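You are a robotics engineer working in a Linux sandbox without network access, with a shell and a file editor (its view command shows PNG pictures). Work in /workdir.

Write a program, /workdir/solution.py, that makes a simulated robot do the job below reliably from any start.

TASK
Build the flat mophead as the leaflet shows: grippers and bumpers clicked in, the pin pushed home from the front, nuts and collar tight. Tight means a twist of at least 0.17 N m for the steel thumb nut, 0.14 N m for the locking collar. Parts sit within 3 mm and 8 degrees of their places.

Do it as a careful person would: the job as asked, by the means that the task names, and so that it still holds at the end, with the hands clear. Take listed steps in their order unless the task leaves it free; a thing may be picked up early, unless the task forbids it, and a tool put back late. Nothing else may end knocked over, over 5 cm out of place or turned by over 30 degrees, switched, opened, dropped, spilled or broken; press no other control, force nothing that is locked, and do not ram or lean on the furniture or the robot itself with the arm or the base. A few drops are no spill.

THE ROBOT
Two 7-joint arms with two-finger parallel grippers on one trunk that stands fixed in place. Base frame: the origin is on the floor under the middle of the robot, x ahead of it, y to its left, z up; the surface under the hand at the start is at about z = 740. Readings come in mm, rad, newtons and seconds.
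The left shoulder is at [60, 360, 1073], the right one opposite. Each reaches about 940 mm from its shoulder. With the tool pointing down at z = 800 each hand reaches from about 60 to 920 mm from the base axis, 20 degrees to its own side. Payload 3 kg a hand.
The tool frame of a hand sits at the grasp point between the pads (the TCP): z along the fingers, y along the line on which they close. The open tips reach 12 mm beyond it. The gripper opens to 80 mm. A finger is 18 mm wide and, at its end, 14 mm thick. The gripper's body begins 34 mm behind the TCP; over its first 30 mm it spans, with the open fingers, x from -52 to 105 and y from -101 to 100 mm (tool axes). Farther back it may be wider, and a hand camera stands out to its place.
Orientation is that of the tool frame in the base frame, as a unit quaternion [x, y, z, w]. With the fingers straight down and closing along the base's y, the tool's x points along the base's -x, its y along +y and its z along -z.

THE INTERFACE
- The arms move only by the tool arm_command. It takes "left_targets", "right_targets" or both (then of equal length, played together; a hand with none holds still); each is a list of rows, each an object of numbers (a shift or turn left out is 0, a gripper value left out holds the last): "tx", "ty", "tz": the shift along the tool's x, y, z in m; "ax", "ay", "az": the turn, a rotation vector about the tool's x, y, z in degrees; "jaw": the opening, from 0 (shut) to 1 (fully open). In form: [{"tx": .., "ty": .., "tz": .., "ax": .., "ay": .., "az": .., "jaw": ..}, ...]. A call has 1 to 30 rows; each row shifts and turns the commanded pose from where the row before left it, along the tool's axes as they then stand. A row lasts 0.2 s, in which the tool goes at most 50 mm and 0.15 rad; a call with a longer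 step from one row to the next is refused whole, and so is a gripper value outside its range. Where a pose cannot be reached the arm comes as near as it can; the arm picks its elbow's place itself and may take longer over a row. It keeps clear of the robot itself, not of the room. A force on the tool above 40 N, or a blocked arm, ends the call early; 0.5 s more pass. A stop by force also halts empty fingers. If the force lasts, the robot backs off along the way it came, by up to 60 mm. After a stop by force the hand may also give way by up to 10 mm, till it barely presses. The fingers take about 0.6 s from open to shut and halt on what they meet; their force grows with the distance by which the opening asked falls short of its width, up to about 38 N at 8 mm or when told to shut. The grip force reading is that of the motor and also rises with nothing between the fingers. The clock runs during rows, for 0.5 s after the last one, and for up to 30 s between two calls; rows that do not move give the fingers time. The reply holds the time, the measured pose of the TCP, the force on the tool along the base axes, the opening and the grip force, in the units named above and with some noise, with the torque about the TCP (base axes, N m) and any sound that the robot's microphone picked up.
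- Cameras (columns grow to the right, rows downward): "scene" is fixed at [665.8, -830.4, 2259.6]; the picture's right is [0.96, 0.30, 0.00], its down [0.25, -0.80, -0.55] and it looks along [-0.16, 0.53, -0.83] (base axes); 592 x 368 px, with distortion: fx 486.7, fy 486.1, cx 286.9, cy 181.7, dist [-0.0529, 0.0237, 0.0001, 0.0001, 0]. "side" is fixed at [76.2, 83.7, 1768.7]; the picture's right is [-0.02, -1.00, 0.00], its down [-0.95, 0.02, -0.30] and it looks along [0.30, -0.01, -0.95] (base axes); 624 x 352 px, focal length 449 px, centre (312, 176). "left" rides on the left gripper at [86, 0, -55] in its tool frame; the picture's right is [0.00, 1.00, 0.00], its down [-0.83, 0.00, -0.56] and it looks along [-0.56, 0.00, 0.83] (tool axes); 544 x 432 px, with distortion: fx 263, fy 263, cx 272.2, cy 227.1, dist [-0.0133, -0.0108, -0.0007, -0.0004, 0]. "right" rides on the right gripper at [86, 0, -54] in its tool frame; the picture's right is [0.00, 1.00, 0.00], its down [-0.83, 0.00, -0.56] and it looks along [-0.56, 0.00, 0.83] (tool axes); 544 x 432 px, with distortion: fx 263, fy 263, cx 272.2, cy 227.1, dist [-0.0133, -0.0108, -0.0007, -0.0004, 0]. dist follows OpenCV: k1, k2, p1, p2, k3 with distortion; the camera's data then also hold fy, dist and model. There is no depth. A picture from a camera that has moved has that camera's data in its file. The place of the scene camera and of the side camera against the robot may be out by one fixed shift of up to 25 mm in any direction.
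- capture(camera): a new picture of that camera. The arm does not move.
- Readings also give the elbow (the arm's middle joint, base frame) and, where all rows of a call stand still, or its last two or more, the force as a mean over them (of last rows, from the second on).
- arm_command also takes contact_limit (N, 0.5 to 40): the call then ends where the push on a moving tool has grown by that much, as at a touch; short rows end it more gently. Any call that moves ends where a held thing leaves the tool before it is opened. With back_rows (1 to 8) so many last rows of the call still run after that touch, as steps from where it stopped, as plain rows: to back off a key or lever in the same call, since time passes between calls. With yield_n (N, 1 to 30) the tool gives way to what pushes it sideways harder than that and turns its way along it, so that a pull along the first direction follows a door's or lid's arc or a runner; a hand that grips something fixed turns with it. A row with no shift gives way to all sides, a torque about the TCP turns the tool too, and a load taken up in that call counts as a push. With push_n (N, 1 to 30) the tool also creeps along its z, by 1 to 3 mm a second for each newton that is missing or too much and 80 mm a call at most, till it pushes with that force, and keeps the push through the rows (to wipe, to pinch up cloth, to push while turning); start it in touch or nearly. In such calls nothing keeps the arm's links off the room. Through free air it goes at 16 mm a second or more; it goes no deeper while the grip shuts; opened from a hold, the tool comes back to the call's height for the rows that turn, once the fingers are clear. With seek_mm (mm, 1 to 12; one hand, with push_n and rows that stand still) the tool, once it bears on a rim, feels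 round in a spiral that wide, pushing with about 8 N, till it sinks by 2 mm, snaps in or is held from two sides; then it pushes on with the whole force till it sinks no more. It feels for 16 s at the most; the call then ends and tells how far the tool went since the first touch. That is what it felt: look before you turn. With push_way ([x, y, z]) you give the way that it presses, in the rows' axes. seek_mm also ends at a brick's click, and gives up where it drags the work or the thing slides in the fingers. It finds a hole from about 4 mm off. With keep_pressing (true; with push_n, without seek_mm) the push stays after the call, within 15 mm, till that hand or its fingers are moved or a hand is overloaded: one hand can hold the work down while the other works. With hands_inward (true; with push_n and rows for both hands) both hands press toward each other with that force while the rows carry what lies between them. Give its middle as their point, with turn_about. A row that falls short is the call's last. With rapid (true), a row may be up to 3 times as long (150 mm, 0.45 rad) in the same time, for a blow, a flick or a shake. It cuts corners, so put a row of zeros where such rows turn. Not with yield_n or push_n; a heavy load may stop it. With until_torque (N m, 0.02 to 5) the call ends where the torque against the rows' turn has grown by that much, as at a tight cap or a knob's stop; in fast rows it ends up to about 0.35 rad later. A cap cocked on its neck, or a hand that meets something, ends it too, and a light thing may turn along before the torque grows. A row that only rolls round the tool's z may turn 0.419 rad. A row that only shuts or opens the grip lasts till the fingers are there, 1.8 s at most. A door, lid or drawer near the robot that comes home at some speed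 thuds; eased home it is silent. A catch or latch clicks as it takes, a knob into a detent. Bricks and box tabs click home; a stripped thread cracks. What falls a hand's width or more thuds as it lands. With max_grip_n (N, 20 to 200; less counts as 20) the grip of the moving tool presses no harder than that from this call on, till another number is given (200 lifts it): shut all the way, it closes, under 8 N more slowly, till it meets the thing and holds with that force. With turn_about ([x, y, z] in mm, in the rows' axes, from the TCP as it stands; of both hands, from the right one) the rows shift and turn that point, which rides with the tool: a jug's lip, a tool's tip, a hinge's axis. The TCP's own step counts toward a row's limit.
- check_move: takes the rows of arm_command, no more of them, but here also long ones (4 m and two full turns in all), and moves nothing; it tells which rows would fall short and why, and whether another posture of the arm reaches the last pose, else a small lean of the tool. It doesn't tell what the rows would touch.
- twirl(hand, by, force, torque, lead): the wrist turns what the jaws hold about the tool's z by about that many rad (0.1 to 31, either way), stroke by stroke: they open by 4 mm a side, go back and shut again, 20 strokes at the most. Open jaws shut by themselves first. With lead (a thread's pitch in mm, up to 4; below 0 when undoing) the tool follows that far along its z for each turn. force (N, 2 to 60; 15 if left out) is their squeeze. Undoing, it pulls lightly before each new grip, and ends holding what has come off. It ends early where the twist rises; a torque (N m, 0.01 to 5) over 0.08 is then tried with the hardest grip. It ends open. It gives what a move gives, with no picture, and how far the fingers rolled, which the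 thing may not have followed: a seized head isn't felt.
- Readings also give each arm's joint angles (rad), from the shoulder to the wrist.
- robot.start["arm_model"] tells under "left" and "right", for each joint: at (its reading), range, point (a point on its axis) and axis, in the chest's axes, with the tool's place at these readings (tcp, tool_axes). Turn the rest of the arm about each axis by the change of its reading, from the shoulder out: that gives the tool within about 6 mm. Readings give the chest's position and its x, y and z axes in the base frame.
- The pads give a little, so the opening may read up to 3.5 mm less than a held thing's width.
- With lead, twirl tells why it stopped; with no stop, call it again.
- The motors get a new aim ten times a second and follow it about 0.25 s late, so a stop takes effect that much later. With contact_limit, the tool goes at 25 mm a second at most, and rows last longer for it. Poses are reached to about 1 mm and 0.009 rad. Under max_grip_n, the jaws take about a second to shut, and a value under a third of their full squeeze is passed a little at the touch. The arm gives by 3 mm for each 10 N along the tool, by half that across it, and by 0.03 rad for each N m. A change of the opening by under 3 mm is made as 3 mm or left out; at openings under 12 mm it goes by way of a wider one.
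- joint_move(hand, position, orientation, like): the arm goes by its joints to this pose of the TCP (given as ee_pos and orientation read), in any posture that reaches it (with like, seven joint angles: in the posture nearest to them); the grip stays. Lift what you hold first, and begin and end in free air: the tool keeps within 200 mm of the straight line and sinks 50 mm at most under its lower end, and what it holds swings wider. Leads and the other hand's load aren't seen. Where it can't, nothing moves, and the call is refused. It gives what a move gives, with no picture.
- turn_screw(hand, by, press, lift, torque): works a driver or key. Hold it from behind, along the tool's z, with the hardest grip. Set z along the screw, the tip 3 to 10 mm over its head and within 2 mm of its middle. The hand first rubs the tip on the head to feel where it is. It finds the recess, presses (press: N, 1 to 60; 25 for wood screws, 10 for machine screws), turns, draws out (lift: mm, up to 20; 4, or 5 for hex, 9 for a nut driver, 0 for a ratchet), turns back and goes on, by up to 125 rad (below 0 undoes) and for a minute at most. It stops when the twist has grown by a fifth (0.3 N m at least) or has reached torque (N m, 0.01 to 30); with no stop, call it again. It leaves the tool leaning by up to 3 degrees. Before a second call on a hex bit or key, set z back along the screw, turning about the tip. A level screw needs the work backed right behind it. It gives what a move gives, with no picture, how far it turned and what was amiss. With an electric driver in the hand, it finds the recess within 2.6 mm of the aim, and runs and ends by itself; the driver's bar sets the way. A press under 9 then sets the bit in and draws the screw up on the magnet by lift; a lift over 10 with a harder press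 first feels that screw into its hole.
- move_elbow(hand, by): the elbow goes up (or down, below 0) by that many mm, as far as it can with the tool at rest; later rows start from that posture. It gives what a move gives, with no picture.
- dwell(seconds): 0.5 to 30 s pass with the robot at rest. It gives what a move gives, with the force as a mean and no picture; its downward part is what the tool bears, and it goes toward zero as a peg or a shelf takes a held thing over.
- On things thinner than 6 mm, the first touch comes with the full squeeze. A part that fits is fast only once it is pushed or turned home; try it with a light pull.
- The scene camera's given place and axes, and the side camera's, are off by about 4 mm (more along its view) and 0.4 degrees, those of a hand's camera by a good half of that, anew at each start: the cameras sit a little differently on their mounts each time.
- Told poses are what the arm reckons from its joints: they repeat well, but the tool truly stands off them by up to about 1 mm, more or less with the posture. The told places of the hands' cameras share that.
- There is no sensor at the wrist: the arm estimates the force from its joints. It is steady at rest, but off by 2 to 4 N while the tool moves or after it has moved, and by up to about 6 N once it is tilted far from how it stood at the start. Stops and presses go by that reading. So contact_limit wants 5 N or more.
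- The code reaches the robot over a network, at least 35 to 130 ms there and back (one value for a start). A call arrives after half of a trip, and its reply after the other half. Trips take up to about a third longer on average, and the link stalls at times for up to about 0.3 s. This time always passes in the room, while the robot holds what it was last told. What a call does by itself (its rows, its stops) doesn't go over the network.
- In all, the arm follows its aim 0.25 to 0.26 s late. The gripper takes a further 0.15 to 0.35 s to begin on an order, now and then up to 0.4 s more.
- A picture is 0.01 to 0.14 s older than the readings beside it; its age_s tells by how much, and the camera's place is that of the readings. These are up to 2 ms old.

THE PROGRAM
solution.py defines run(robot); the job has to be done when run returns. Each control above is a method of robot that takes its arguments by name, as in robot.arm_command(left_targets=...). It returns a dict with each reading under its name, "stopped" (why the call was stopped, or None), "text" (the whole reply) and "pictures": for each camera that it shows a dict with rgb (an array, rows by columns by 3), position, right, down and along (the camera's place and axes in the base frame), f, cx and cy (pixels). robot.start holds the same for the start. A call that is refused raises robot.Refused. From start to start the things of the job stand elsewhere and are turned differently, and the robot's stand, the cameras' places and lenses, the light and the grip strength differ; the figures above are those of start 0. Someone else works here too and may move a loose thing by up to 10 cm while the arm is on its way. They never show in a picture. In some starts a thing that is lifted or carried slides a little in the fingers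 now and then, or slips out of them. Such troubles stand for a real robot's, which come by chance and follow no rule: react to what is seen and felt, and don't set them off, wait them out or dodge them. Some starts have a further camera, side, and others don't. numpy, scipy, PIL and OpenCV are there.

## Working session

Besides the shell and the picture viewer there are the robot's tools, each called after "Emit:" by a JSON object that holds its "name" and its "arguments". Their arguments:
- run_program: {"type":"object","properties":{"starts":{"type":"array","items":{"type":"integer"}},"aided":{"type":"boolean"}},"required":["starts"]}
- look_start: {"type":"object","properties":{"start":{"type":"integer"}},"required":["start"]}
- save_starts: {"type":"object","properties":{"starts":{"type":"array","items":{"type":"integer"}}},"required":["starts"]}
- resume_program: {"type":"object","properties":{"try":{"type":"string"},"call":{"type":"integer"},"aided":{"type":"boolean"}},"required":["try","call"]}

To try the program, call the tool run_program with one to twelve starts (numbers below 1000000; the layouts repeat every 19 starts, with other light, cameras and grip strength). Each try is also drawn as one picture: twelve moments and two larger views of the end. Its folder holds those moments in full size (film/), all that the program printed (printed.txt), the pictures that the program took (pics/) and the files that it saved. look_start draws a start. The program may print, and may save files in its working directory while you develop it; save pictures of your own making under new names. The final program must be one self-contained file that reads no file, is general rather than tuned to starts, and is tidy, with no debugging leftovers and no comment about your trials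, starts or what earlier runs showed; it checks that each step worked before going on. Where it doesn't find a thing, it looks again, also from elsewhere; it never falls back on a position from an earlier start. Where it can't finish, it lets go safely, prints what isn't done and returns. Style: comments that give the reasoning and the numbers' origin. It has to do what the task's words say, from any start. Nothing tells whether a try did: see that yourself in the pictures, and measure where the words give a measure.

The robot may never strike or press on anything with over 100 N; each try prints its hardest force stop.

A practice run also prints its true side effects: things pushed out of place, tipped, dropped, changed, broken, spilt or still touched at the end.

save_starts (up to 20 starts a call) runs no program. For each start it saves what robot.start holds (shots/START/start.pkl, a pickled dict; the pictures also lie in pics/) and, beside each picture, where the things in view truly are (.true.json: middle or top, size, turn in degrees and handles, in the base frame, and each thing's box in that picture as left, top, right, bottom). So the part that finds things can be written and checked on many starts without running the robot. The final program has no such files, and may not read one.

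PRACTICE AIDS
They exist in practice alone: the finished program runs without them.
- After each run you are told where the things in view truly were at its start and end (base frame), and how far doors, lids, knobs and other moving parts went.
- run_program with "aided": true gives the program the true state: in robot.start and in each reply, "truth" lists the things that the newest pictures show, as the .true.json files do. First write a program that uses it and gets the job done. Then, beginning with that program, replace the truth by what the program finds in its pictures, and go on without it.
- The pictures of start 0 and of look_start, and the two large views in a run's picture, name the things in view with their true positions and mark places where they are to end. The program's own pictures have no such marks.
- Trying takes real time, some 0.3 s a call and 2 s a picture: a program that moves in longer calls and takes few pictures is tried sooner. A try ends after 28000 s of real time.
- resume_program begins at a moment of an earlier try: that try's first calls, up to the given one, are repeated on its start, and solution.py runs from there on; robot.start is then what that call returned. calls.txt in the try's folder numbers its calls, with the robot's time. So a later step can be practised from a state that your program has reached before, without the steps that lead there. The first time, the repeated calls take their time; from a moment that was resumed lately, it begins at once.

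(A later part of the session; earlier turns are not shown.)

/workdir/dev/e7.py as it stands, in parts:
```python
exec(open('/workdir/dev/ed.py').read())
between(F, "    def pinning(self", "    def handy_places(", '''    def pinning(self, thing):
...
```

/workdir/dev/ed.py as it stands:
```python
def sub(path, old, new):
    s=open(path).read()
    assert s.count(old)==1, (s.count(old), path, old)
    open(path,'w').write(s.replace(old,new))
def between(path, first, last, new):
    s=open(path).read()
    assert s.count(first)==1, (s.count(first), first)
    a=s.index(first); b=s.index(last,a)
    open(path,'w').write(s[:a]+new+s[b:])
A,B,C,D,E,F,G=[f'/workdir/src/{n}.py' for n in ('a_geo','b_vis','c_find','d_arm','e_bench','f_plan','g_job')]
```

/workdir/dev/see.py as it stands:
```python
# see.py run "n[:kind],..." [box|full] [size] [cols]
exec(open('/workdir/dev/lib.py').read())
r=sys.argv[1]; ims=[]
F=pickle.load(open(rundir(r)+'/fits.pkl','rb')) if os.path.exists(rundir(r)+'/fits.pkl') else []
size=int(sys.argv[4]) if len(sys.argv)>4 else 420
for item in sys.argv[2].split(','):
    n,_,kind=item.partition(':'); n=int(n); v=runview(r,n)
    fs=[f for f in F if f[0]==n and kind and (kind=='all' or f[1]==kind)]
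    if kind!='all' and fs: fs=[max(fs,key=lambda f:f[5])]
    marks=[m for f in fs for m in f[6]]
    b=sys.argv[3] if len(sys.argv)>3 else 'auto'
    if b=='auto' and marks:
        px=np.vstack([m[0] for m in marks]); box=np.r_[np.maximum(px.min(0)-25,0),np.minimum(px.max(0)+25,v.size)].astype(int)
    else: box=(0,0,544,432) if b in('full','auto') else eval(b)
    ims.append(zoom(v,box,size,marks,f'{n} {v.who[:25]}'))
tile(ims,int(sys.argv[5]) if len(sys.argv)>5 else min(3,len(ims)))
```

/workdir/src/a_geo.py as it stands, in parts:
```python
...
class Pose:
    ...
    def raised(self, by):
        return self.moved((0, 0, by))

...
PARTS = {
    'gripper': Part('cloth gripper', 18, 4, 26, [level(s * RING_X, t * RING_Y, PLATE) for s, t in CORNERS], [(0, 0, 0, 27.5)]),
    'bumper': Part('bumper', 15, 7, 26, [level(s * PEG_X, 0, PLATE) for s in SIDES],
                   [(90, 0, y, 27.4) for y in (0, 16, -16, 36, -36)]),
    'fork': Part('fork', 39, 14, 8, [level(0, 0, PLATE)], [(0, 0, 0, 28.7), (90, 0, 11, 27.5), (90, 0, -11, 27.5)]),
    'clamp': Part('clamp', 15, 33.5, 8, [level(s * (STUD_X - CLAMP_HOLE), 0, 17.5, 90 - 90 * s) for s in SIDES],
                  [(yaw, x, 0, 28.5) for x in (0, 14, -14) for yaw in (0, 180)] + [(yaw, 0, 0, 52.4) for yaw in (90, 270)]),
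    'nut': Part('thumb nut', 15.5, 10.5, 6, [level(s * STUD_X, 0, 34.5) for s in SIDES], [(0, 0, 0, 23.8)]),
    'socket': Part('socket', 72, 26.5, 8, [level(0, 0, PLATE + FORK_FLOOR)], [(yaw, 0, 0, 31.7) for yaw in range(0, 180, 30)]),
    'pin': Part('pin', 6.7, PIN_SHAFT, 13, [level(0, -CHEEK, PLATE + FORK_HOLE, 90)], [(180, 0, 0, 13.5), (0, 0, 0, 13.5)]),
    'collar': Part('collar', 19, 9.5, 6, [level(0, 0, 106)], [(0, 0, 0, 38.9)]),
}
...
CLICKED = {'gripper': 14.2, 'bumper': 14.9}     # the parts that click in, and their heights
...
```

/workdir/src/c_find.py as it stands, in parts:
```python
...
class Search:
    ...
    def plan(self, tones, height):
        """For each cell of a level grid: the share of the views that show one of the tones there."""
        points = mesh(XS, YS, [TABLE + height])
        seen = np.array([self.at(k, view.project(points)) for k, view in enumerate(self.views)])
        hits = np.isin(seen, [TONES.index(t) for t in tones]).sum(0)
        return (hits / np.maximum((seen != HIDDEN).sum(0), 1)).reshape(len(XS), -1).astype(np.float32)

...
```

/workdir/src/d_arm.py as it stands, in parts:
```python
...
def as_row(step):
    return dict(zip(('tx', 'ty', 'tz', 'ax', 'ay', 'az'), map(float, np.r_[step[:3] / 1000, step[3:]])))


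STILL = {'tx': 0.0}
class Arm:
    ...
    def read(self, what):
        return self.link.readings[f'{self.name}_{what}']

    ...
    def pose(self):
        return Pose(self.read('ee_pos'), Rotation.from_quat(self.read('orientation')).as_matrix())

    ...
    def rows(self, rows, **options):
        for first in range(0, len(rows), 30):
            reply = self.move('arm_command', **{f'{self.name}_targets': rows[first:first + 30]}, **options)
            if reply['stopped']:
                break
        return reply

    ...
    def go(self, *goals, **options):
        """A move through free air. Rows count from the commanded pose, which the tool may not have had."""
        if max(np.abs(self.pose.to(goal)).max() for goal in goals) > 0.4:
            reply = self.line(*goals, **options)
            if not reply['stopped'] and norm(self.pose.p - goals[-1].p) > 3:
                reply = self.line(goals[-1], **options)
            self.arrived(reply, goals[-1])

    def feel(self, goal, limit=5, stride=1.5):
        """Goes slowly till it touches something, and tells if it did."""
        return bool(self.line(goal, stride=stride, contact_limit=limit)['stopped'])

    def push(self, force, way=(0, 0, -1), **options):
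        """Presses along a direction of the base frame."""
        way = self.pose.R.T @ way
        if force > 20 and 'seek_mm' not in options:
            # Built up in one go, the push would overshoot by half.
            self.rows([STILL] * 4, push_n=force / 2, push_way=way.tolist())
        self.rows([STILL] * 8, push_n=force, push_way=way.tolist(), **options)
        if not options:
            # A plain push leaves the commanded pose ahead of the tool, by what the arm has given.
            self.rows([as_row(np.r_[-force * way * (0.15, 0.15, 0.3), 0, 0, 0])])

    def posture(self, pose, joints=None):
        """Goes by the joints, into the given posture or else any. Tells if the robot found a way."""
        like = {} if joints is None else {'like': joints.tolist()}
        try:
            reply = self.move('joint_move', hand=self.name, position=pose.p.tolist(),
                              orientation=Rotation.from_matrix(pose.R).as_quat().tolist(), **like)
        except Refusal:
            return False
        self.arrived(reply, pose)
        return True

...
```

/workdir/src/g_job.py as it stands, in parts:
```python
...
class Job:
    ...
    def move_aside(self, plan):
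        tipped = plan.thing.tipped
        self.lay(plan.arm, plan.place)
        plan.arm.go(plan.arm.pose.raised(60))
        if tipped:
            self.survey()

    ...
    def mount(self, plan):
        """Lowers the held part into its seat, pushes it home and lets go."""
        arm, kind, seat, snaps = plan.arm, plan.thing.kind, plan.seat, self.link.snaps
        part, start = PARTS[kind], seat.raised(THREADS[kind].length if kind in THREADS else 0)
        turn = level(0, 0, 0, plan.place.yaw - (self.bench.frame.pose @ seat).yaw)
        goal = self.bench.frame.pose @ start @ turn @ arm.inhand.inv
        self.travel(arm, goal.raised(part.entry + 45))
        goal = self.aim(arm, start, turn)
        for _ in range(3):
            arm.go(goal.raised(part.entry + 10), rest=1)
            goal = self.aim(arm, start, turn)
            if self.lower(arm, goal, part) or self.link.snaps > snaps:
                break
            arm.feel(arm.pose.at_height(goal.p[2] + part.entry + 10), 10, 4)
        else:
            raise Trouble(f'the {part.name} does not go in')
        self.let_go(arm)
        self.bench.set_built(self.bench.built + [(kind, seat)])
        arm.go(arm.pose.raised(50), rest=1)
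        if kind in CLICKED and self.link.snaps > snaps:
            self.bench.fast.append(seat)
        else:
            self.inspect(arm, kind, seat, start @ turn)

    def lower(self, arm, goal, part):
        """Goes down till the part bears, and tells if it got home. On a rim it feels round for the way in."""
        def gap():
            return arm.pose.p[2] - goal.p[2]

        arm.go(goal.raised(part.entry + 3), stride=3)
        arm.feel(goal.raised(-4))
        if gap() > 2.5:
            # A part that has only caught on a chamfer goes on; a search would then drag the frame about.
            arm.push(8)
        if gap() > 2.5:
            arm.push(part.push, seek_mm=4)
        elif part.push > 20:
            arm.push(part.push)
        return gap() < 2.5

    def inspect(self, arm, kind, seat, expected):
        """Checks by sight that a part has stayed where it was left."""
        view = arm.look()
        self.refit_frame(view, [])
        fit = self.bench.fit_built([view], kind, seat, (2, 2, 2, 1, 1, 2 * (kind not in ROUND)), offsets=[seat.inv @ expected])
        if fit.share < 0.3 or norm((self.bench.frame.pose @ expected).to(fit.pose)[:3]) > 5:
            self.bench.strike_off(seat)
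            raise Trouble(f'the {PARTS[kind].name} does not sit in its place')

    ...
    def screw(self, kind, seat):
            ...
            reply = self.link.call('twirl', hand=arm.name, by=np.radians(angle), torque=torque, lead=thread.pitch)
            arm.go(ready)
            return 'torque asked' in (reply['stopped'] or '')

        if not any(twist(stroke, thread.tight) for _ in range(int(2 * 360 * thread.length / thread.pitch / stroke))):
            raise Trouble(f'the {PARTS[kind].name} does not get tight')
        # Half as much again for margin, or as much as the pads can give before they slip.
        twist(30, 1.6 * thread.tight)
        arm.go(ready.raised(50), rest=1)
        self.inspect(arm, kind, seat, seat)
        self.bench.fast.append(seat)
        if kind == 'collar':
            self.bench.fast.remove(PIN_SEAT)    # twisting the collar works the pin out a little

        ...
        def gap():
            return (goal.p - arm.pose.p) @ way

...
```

```bash
cd /workdir && grep -E "^\[(10[4-9]|11[0-5]|123|131) " runs/040_start134/log.txt | grep -v "fit_from" | cut -c1-230; python3 dev/see.py 40/134 "108:all,115:all,123:all" "150,170,400,420" 420 3; python3 dev/lg.py 40/126 66 75 '^(?!.*FIT)' 200;  grep -E "FIT fit_from" runs/040_start126/log.txt | sed -E 's/.*\[([0-9]+) .* frame \(([-0-9.]+), ([-0-9.]+).*/\1:\2,\3/' | tr '\n' ' '
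```

```text
[104 t160]   take L 3  (422.6, 292.4, 802.3; yaw -60.4, lean 0.5) F[-1.1 -0.4 -0.6] Mz-0.01 w40.7 g0.0 
[105 t160]     FIT refit<take gripper (423.2, 292.3, 740.0; yaw -60.0, lean 0.0) share 0.98 n 58 d [ 0.32 -0.14 -0.02  0.    0.   -0.  ]
[105 t160]     FIT refit<take gripper (423.2, 292.3, 740.0; yaw -60.0, lean 0.0) share 0.98 n 58 d [ 0.28 -0.13  0.01  0.    0.   -0.  ]
[106 t161]   take L 2  (422.7, 292.8, 788.1; yaw -59.9, lean 0.3) F[-0.8 -1.9 -0.1] Mz-0.07 w40.7 g0.0 
[107 t163]   take L 8 {'contact_limit': 8} (423.8, 291.8, 756.7; yaw -59.9, lean 0.1) F[-0.5 -1.9  1.3] Mz0.08 w40.7 g0.1 
[108 t165]   grip<take L 1  (423.5, 291.7, 757.1; yaw -59.9, lean 0.2) F[ 0.1 -2.4  0.3] Mz0.05 w27.8 g31.0 
[109 t165]     FIT measure_grip<grip<take gripper (422.5, 292.0, 740.8; yaw -60.0, lean 0.0) share 0.92 n 31 d [-0.11 -0.56  0.81 -0.   -0.   -0.  ]
[109 t165]     FIT measure_grip<grip<take gripper (422.4, 292.0, 740.8; yaw -60.0, lean 0.0) share 0.95 n 31 d [-0.16 -0.58  0.85 -0.   -0.   -0.  ]
[109 t165]     FIT sight_load<grip<take held (424.1, 290.3, 755.7; yaw -59.9, lean 3.3) share 0.96 n 36 d [-1.38 -0.01  1.43  0.12 -3.25  0.  ]
[109 t165]     FIT sight_load<grip<take held (424.1, 290.3, 755.8; yaw -59.9, lean 3.2) share 0.96 n 36 d [-1.35 -0.01  1.39  0.13 -3.11  0.  ]
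[110 t166]   grip<take L 2  (423.7, 292.0, 783.3; yaw -59.9, lean 0.1) F[ 0.7 -0.6 -0.2] Mz-0.01 w27.8 g31.1 
[111 t169]   try_routes<travel<mount L J  (561.3, -142.5, 909.6; yaw -125.1, lean 0.3) F[ 0.  -2.  -0.7] Mz-0.09 w27.8 g31.0 
[112 t170]   try_routes<travel<mount L 3  (562.1, -142.2, 816.1; yaw -125.0, lean 0.3) F[ 1.1 -1.4  0.2] Mz-0.07 w27.8 g30.8 
[113 t170]     FIT sight_load<follow_load<aim<mount held (561.7, -142.3, 815.7; yaw -125.0, lean 0.7) share 1.00 n 37 d [-0.11  0.02  0.19  0.14 -0.43  0.01]
[113 t170]     FIT sight_load<follow_load<aim<mount held (561.7, -142.3, 815.7; yaw -125.0, lean 0.8) share 1.00 n 37 d [-0.11  0.02  0.19  0.12 -0.44  0.01]
[113 t170]     FIT refit_frame<aim<mount frame (567.2, -16.9, 740.8; yaw -79.6, lean 0.3) share 0.97 n 300 d [ 2.46  2.79  0.81 -0.25 -0.22  0.65]
[114 t171]   mount L 2  (565.3, -144.0, 780.2; yaw -124.5, lean 0.3) F[-0.2 -1.9 -0.4] Mz0.01 w27.8 g31.1 
[115 t171]     FIT sight_load<follow_load<aim<mount held (565.1, -144.4, 780.1; yaw -124.5, lean 0.4) share 1.00 n 37 d [-0.14  0.04  0.27  0.07 -0.62  0.  ]
[115 t171]     FIT sight_load<follow_load<aim<mount held (565.2, -144.4, 780.2; yaw -124.5, lean 0.3) share 1.00 n 38 d [-0.06  0.03  0.2   0.06 -0.51  0.  ]
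[115 t171]     FIT refit_frame<aim<mount frame (567.3, -17.1, 741.2; yaw -79.6, lean 0.3) share 0.94 n 334 d [ 0.19  0.09  1.2  -0.26 -0.02 -0.01]
[123 t196]     FIT sight_load<follow_load<aim<mount held (565.4, -145.3, 780.9; yaw -124.2, lean 0.3) share 1.00 n 38 d [-0.08  0.05  0.13  0.02 -0.32 -0.  ]
[123 t196]     FIT sight_load<follow_load<aim<mount held (565.4, -145.3, 780.9; yaw -124.2, lean 0.2) share 1.00 n 38 d [-0.08  0.05  0.12  0.03 -0.22 -0.  ]
[123 t196]     FIT refit_frame<aim<mount frame (566.4, -18.0, 741.2; yaw -80.6, lean 0.3) share 0.94 n 328 d [ 0.75 -1.05  1.21 -0.29 -0.02 -1.02]
[131 t222]     FIT sight_load<follow_load<aim<mount held (563.1, -145.7, 780.9; yaw -125.4, lean 0.5) share 1.00 n 39 d [-0.02  0.02  0.12  0.01 -0.63 -0.  ]
[131 t222]     FIT sight_load<follow_load<aim<mount held (563.1, -145.7, 781.0; yaw -125.4, lean 0.3) share 1.00 n 39 d [ 0.03  0.02  0.06  0.01 -0.47 -0.  ]
[131 t222]     FIT refit_frame<aim<mount frame (566.3, -17.6, 741.4; yaw -81.1, lean 0.3) share 0.93 n 325 d [-0.42 -0.04  1.4  -0.33 -0.04 -0.48]
66 lower L 3 (501.9 112.4 774.5 -45.8 0.3) F[-1. 1.2 1.8] w27.8
67 lower L 8 {cl: 5} (501.9 112.2 771.0 -45.8 0.3) F[-1.5 1.1 1.9] w27.8 STOP5 touch
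68 lower L 8 {push_n: 8} (501.9 112.3 770.9 -45.8 0.3) F[-3.5 1.1 6.7] w27.8
69 lower L 1 (502.0 112.3 770.9 -45.8 0.4) F[-1.5 0.3 2.1] w27.8
70 lower L 8 {push_n: 26 seek_mm: 4} (498.4 114.2 768.5 -45.2 0.3) F[-7.3 -7. 11.4] w27.8 went: [-3.4 1.7 0.0]
71 let_go L 1 (498.4 114.3 768.6 -45.3 0.3) F[-1.3 1.1 1.1] w37.8
72 mount L 3 (499.7 118.1 814.4 -45.8 0.5) F[-2.1 -0.6 3.3] w37.8
73 mount L 2 (498.6 114.2 818.8 -45.3 0.3) F[-1.4 -0.5 2.8] w37.8
74 STEP clicking in cloth gripper 2
75 try_routes L J (498.2 114.1 821.4 -75.4 0.2) F[-2.9 1.1 2.6] w37.8Traceback (most recent call last):
  File "/workdir/dev/see.py", line 7, in <module>
    n,_,kind=item.partition(':'); n=int(n); v=runview(r,n)
                                              ~~~~~~~^^^^^
  File "<string>", line 60, in runview
FileNotFoundError: [Errno 2] No such file or directory: '/workdir/runs/040_start134/v0108.pkl'
```

View /workdir/pics/m1.png

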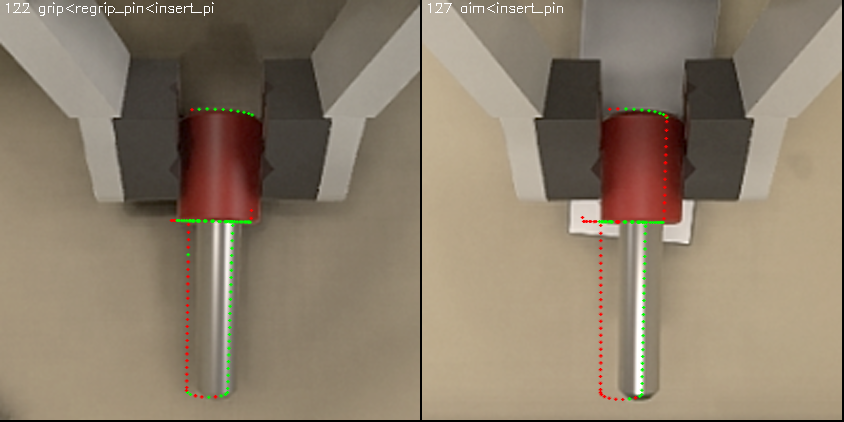

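```bash
cd /workdir && python3 dev/lg.py 40/126 75 86 '^(?!.*FIT)' 200;  grep -E "FIT refit_frame" runs/040_start126/log.txt | sed -E 's/^\[([0-9]+) .* frame \(([-0-9.]+), ([-0-9.]+).*/\1:\2,\3/' | tr '\n' ' '; cat dev/z1.py; grep -c "STEP clicking" runs/040_*/log.txt | tr '\n' ' '
```

```text
75 try_routes L J (498.2 114.1 821.4 -75.4 0.2) F[-2.9 1.1 2.6] w37.8
76 press L 1 (498.2 114.0 821.5 -75.4 0.2) F[-2.8 1.2 2.5] w0.0
77 press L 1 (498.3 114.3 786.6 -75.4 0.2) F[-2.1 1.1 2.4] w0.0
78 press L 10 {cl: 5} (498.4 114.6 778.9 -75.7 0.2) F[-1.7 1.3 2.8] w0.0 STOP7 touch
79 press L 4 {push_n: 15.0} (498.8 114.2 778.6 -75.7 0.2) F[-4.8 3.1 14.1] w0.0
80 press L 8 {push_n: 30} (498.7 114.3 777.5 -75.7 0.2) F[-9.5 6.4 29.5] w0.0 heard: snap
81 press L 1 (499.1 114.2 777.6 -75.7 0.2) F[-3.3 3.2 11.1] w0.0
82 press L 2 (497.2 114.5 823.7 -75.7 0.2) F[-2.6 0.9 0.2] w0.0
83 press L 1 (498.8 114.1 827.2 -75.2 0.2) F[-2.7 0.6 0.3] w0.0
83 STEP fitting cloth gripper 3
83 PLAN gripper (gripper (16.3) left grasp (370.1 209.0 758.0 -75.0 0.0) w 27.5 seat (124.0 -24.0 10.0 -0.0 0.0) tool (496.2 -133.9 768.0 -135.5 0.0))
84 try_routes L J (370.0 209.0 873.1 -75.2 0.5) F[-0.4 1.2 2.3] w0.0
85 try_routes L 1 (370.2 208.8 873.1 -74.8 0.7) F[-0.4 1.6 2.3] w0.0
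86 take L 1 (370.2 208.9 873.1 -74.8 0.7) F[-0.4 1.8 2.4] w40.0
32:522.7,-11.6 34:522.6,-11.6 55:522.8,-10.9 57:522.9,-11.2 65:523.3,-11.3 74:521.2,-10.1 98:519.6,-10.1 100:519.1,-10.5 120:518.5,-10.8 122:518.6,-10.9 144:521.5,-11.0 146:521.6,-11.3 167:521.9,-10.4 169:521.3,-10.7 190:520.4,-10.7 192:520.3,-11.0 200:516.2,-6.1 214:515.9,-6.3 216:515.4,-6.1 221:515.7,-6.2 235:515.8,-4.5 237:515.6,-4.2 246:510.6,-11.9 261:510.0,-12.6 263:509.7,-12.2 268:510.6,-13.5 270:511.4,-12.8 304:512.7,-14.9 320:512.7,-13.2 322:512.0,-14.2 330:510.9,-13.7 333:510.4,-13.9 367:506.9,-13.4 381:507.2,-13.0 383:506.9,-13.2 391:507.0,-13.3 421:507.9,-13.5 429:507.6,-13.8 431:507.8,-13.8 438:508.2,-13.9 458:508.3,-13.0 460:508.3,-13.1 465:508.1,-12.1 470:508.5,-13.3 490:508.5,-13.6 496:508.4,-14.1 502:508.5,-14.2 import glob,re,collections
C=collections.Counter()
for b in (33,35,36,38):
  for d in sorted(glob.glob(f'/workdir/runs/{b:03d}_*')):
    L=open(d+'/log.txt').read().split('\n'); step=None; ev=[]
    def flush():
        if step and step[0] in('gripper','bumper'):
            C[step[0],tuple(e for e in ev)]+=1
            if 'press' in ev or not any(e.startswith('snap') for e in ev) or sum(e.startswith('snap') for e in ev)>1: print(d[-12:],step,ev)
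    for l in L:
        m=re.search(r"STEP \('(\w+)', (\d)",l)
        if m: flush(); step=(m[1],m[2],l.split()[0][1:]); ev=[]
        elif 'heard' in l and ('snap' in l or 'click' in l): ev.append('snap:'+l.split()[2].split('<')[0])
        elif re.search(r'\]   press<',l) and 'press' not in ev: ev.append('press')
print(C)
runs/040_start125/log.txt:0 runs/040_start126/log.txt:1 runs/040_start127/log.txt:0 runs/040_start129/log.txt:0 runs/040_start130/log.txt:0 runs/040_start131/log.txt:0 runs/040_start132/log.txt:0 runs/040_start133/log.txt:0 runs/040_start134/log.txt:1 runs/040_start135/log.txt:0 runs/040_start136/log.txt:1 runs/040_start137/log.txt:0 
```

```bash
cd /workdir && for s in 130 136 137; do echo == $s; grep -E "SURVEY" runs/040_start$s/log.txt | head -2 | grep -oE "\('nut', \([-0-9., ]+" | tr '\n' ' '; echo; n=$(grep -E "PRINT Trouble.*not where" runs/040_start$s/log.txt | head -1 | sed -E 's/^\[([0-9]+).*/\1/'); grep -E "^\[$n .*FIT" runs/040_start$s/log.txt | cut -c1-140 | head -3; done
```

```text
== 130
('nut', (567.3, -340.3, 740.0 ('nut', (546.6, -223.8, 740.0 ('nut', (465.6, -236.7, 740.0 
[297 t541]     FIT refit<take nut (547.9, -224.6, 740.0; yaw 30.0, lean 0.0) share 0.01 n 93 d [ 0.53 -0.68  0.02  0.    0.    0.  ]
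[297 t541]     FIT refit<take nut (547.4, -224.2, 740.0; yaw 30.0, lean 0.0) share 0.01 n 93 d [ 0.32 -0.09  0.02  0.   -0.    0.  ]
[297 t541]     FIT refit<take nut (550.6, -221.9, 740.0; yaw 30.0, lean 0.0) share 0.01 n 92 d [-0.06  0.37 -0.   -0.    0.   -0.  ]
== 136
('nut', (535.6, -360.6, 740.0 ('nut', (427.2, -215.8, 740.0 ('nut', (342.1, -168.2, 740.0 
[309 t579]     FIT refit<take nut (427.0, -216.8, 740.0; yaw 90.0, lean 0.0) share 0.01 n 89 d [-0.08  0.26  0.01 -0.   -0.   -0.  ]
[309 t579]     FIT refit<take nut (427.1, -216.8, 740.0; yaw 90.0, lean 0.0) share 0.01 n 89 d [-0.06  0.19  0.01 -0.   -0.   -0.  ]
[309 t579]     FIT refit<take nut (427.0, -211.8, 740.1; yaw 90.0, lean 0.0) share 0.00 n 88 d [1.   0.03 0.06 0.   0.   0.  ]
== 137
('nut', (490.5, -210.6, 740.0 ('nut', (442.5, -265.4, 740.0 ('nut', (533.3, -245.5, 740.0 ('nut', (442.4, -265.3, 740.0 
[238 t296]     FIT refit<take nut (489.8, -210.5, 739.9; yaw 45.0, lean 0.0) share 0.01 n 89 d [-1.06  0.03 -0.06 -0.   -0.    0.  ]
[238 t296]     FIT refit<take nut (490.0, -210.4, 739.9; yaw 45.0, lean 0.0) share 0.02 n 89 d [-0.94 -0.07 -0.06 -0.   -0.    0.  ]
[238 t296]     FIT refit<take nut (492.9, -208.6, 739.9; yaw 45.0, lean 0.0) share 0.02 n 87 d [-0.61 -0.77 -0.03  0.   -0.   -0.  ]
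```

```bash
cd /workdir && cat > dev/e8.py <<'E'
exec(open('/workdir/dev/ed.py').read())
between(G, "    def lower(self", "    def inspect(", '''    def lower(self, arm, goal, kind):
        """Goes down till the part bears, pushes, and tells if it got home. On a rim it feels round for the way in."""
        part, snaps = PARTS[kind], self.link.snaps

        def home():
            return self.link.snaps > snaps or arm.pose.p[2] - goal.p[2] < 2.5

        arm.go(goal.raised(part.entry + 3), stride=3)
        arm.feel(goal.raised(-4))
        if kind in CLICKED or not home():
            # A part that has only caught on a chamfer goes on; a search would then drag the frame about.
            arm.push(part.push)
        if not home():
            arm.push(8, seek_mm=4)
            if kind in CLICKED:
                arm.push(part.push)
        return home()

''')
sub(G, "            if self.lower(arm, goal, part) or self.link.snaps > snaps:\n", "            if self.lower(arm, goal, kind):\n")
sub(G, "        arm.go(arm.pose.raised(50), rest=1)\n        if kind in CLICKED and", "        arm.withdraw()\n        if kind in CLICKED and")
sub(G, "        arm.go(ready.raised(50), rest=1)\n", "        arm.withdraw()\n")
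sub(G, "        plan.arm.go(plan.arm.pose.raised(60))\n", "        plan.arm.withdraw()\n")
sub(A, "'thumb nut', 15.5, 10.5, 6,", "'thumb nut', 15.5, 10.5, 8,")
sub(A, "'collar', 19, 9.5, 6,", "'collar', 19, 9.5, 8,")
between(D, "    def push(self", "    def posture(", '''    def withdraw(self):
        """Lifts the open fingers off a part; slowly, for a fast move strays by more than their gap."""
        self.go(self.pose.raised(50), stride=10, rest=1)

    def push(self, force, way=(0, 0, -1), **options):
        """Presses along a direction of the base frame."""
        way = self.pose.R.T @ way
        # The push overshoots by up to as much as it is raised, so a hard one is built up in stages.
        for share in (1 / 3, 2 / 3) if force > 20 else ():
            self.rows([STILL] * 4, push_n=force * share, push_way=way.tolist())
        reply = self.rows([STILL] * 8, push_n=force, push_way=way.tolist(), **options)
        if not options and not reply['stopped']:
            # A plain push leaves the commanded pose ahead of the tool, by what the arm has given.
            self.rows([as_row(np.r_[-force * way * (0.15, 0.15, 0.3), 0, 0, 0])])

''')
E
python3 dev/e8.py; grep -h "push_n" runs/040_*/log.txt | grep -v seek | sed -E 's/.*\{(.*)\}.* g[0-9.]+ ?(.*)/\1 | \2/' | cut -c1-120 | sort | uniq -c | sort -rn | head -12
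```

```text
     63 'push_n': 8 | 
     47 'push_n': 13.0 | 
     42 'push_n': 26 | heard: snap
     15 'push_n': 15.0 | 
     12 'push_n': 30 | 
      7 'push_n': 26 | 
      3 'push_n': 30 | heard: snap
      3 'push_n': 13.0 | heard: snap
      2 'push_n': 8 | heard: snap
      1 'push_n': 26 | stopped in row 3 (left hand): the force on the tool passed its limit at 40 N (the readings are from after
```

```bash
cd /workdir && cat dev/mk.sh dev/final.sh && wc -l src/*.py && dev/mk.sh && ls -la solution.py && python3 -c "import ast;ast.parse(open('solution.py').read())"
```

```text
#!/bin/bash
# development build: sources + hooks (+ extra python lines given as arguments)
cd /workdir; cat src/[a-g]_*.py dev/debug.py > solution.py; for l in "$@"; do echo "$l" >> solution.py; done; python3 -m py_compile solution.py
#!/bin/bash
cd /workdir; cat src/[a-g]_*.py > solution.py; python3 -m py_compile solution.py
  318 src/a_geo.py
  227 src/b_vis.py
  195 src/c_find.py
  210 src/d_arm.py
  201 src/e_bench.py
  240 src/f_plan.py
  518 src/g_job.py
 1909 total
-rw-r--r-- 1 agent agent 103812 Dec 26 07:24 solution.py
```

```bash
cd /workdir && cat src/d_arm.py
```

```text
# ---------------------------------------------------------------------------------------------
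# Moving
# ---------------------------------------------------------------------------------------------

class Trouble(Exception):
    """A step did not go as it should; it may be tried again."""


class Refusal(Trouble):
    """The robot would not make a move."""


class Link:
    """The robot, with its latest readings."""

    def __init__(self, robot):
        self.robot, self.readings = robot, robot.start
        self.snaps = 0      # how often a part was heard to click in

    def call(self, control, **arguments):
        try:
            reply = getattr(self.robot, control)(**arguments)
        except self.robot.Refused as refusal:
            raise Refusal(f'{control} was refused: {refusal}') from None
        if 'left_ee_pos' in reply:
            self.readings = reply
        self.snaps += any('snap' in line or 'click' in line for line in reply['text'].split('\n') if 'heard' in line)
        return reply


def as_row(step):
    return dict(zip(('tx', 'ty', 'tz', 'ax', 'ay', 'az'), map(float, np.r_[step[:3] / 1000, step[3:]])))


STILL = {'tx': 0.0}


class Arm:
    def __init__(self, link, name):
        self.link, self.name = link, name
        self.side = 1 if name == 'left' else -1
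        start = link.robot.start
        model = start['arm_model'][name]
        chest = Pose(start['chest position'], np.array(start['chest axes']).T)
        self.zero, self.limits = np.array(model['at']), np.array(model['range'])
        self.pivots, self.axes = chest(model['point']), np.array(model['axis']) @ chest.R.T
        self.tool_at_zero = chest @ Pose(model['tcp'], Rotation.from_matrix(np.array(model['tool_axes']).T).as_matrix())
        self.parked = downward((440, 370 * self.side, 1035), 0, -20)
        self.fix, self.tint, self.mounts = Pose(), None, []
        # The thing in the jaws, its pose in the tool's axes, its width and how it was first seen there.
        self.load = self.inhand = self.held_width = self.sighted = None

    def read(self, what):
        return self.link.readings[f'{self.name}_{what}']

    @property
    def pose(self):
        return Pose(self.read('ee_pos'), Rotation.from_quat(self.read('orientation')).as_matrix())

    @property
    def joints(self):
        return np.array(self.read('joint angles'), float)

    @property
    def width(self):
        return float(self.read('grip_width'))

    @property
    def force(self):
        return np.array(self.read('ft_force'), float)

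    def forward(self, joints):
        """The tool's pose at these joint angles (rad), and a point on each joint's axis, and the axes."""
        chain, pivots, axes = Pose(), [], []
        for pivot, axis, angle in zip(self.pivots, self.axes, joints - self.zero):
            pivots.append(chain(pivot))
            axes.append(chain.R @ axis)
            turn = cv2.Rodrigues(axis * angle)[0]
            chain = chain @ Pose(pivot - turn @ pivot, turn)
        return chain @ self.tool_at_zero, np.array(pivots), np.array(axes)

    def solve(self, pose, near=None, flipped=False):
        """Joint angles that reach the pose well within their ranges, or None.

        From a posture near, they are those at which a straight move ends, for which the arm takes the
        least steps of its joints. Else the third joint is held at 0. The elbow then stands straight
        over the line from shoulder to wrist, farthest from walls, table and other arm.
        flipped asks for the posture in which the forearm is rolled over.
        """
        free, stride = list(range(7)), 0.15
        if near is None:
            out = pose.p - 200 * pose.R[:, 2] - self.pivots[0]
            bearing = np.arctan2(out[1], out[0])
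            middle = self.limits[6].mean()
            roll = wrap(self.side * (np.radians(pose.yaw) - bearing) - middle, 2 * np.pi) + middle
            near = [-self.side * bearing, 0.4, 0] + ([2.2, -1.9, 0.6, -0.5] if flipped else [2.0, 0, 0.8, roll])
            free, stride = [0, 1, 3, 4, 5, 6], 0.5
        joints = np.array(near, float)
        for _ in range(20):
            tool, pivots, axes = self.forward(joints)
            error = np.r_[pose.p - tool.p, cv2.Rodrigues(pose.R @ tool.R.T)[0].ravel()]
            if norm(error[:3]) < 0.2 and norm(error[3:]) < 0.002:
                return joints if self.leeway(joints) > 0 else None
            jacobian = np.vstack([np.cross(axes, tool.p - pivots).T, axes.T])
            step = np.linalg.lstsq(jacobian[:, free], error, rcond=1e-7)[0]
            joints[free] += step * min(1.0, stride / np.abs(step).max())
        return None

    def leeway(self, joints):
        """The least room that a joint has (rad). Under 0.7 rad the elbow is all but straight."""
        return min((joints - self.limits[:, 0]).min() - 0.04, (self.limits[:, 1] - joints).min() - 0.04, joints[3] - 0.7)

    def move(self, control, **arguments):
        reply = self.link.call(control, **arguments)
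        if self.load and 'left the tool' in (reply['stopped'] or ''):
            lost, self.load = self.load, None
            raise Trouble(f'the {PARTS[lost.kind].name} has slipped from the fingers')
        return reply

    def rows(self, rows, **options):
        for first in range(0, len(rows), 30):
            reply = self.move('arm_command', **{f'{self.name}_targets': rows[first:first + 30]}, **options)
            if reply['stopped']:
                break
        return reply

    def line(self, *goals, stride=40.0, rest=0, **options):
        """Goes straight through the goals, stride mm a row at most, and then rests for some rows."""
        rows, here = [], self.pose
        for goal in goals:
            whole = here.to(goal)
            count = int(max(1, np.ceil(norm(whole[:3]) / stride), np.ceil(norm(whole[3:]) / 7)))
            way = [here.nudged(whole * k / count) for k in range(count + 1)]
            rows += [as_row(a.to(b)) for a, b in zip(way, way[1:])]
            here = goal
        return self.rows(rows + [STILL] * rest, **options)

    def arrived(self, reply, goal):
        if reply['stopped'] or norm(self.pose.p - goal.p) > 8:
            raise Trouble(f"the {self.name} hand was held up: {reply['stopped'] or 'out of reach'}")

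    def go(self, *goals, **options):
        """A move through free air. Rows count from the commanded pose, which the tool may not have had."""
        if max(np.abs(self.pose.to(goal)).max() for goal in goals) > 0.4:
            reply = self.line(*goals, **options)
            if not reply['stopped'] and norm(self.pose.p - goals[-1].p) > 3:
                reply = self.line(goals[-1], **options)
            self.arrived(reply, goals[-1])

    def feel(self, goal, limit=5, stride=1.5):
        """Goes slowly till it touches something, and tells if it did."""
        return bool(self.line(goal, stride=stride, contact_limit=limit)['stopped'])

    def withdraw(self):
        """Lifts the open fingers off a part; slowly, for a fast move strays by more than their gap."""
        self.go(self.pose.raised(50), stride=10, rest=1)

    def push(self, force, way=(0, 0, -1), **options):
        """Presses along a direction of the base frame."""
        way = self.pose.R.T @ way
        # The push overshoots by up to as much as it is raised, so a hard one is built up in stages.
        for share in (1 / 3, 2 / 3) if force > 20 else ():
            self.rows([STILL] * 4, push_n=force * share, push_way=way.tolist())
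        reply = self.rows([STILL] * 8, push_n=force, push_way=way.tolist(), **options)
        if not options and not reply['stopped']:
            # A plain push leaves the commanded pose ahead of the tool, by what the arm has given.
            self.rows([as_row(np.r_[-force * way * (0.15, 0.15, 0.3), 0, 0, 0])])

    def posture(self, pose, joints=None):
        """Goes by the joints, into the given posture or else any. Tells if the robot found a way."""
        like = {} if joints is None else {'like': joints.tolist()}
        try:
            reply = self.move('joint_move', hand=self.name, position=pose.p.tolist(),
                              orientation=Rotation.from_matrix(pose.R).as_quat().tolist(), **like)
        except Refusal:
            return False
        self.arrived(reply, pose)
        return True

    def swing(self, pose):
        """Goes by the joints from one place high over the table to another."""
        if norm(self.pose.to(pose)) > 5 and not (self.posture(pose, self.solve(pose)) or self.posture(pose)):
            raise Trouble(f'the {self.name} arm finds no way')

    def jaw(self, width):
        if abs(width - self.width) > 1:
            self.rows([{'jaw': float(np.clip(width / 80, 0, 1))}])

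    def view_of(self, picture):
        view = View(picture, self.fix, self.tint)
        # The camera's pose is told in finer steps than the tool's, so the tool is placed from it.
        self.mounts.append(view.told.inv @ self.pose)
        mount = Pose(np.median([m.p for m in self.mounts], axis=0), Rotation.from_matrix([m.R for m in self.mounts]).mean().as_matrix())
        view.tool = view.told @ mount
        view.hand = [(fingers(self.width), view.tool, 1.5)]
        return view

    def calibrate(self, views):
        """Learns the camera's place on its mount and its colour cast from views over the table."""
        fixes = sorted((camera_fix(view, self.width) for view in views), key=lambda fix: -fix[1])[:3]
        self.fix = Pose(np.median([fix.p for fix, _ in fixes], axis=0), fixes[0][0].R)
        top = mesh(np.arange(460, 700, 8), np.arange(-380, 400, 8), [TABLE])
        self.tint = np.median(np.vstack([view.sample('log', view.project(top[view.shows(top)])[None])[0] for view in views]), 0)
        for view in views:
            view.camera, view.tint = view.told @ self.fix, self.tint

    def look(self):
        return self.view_of(self.link.call('capture', camera=self.name)['pictures'][self.name])
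```

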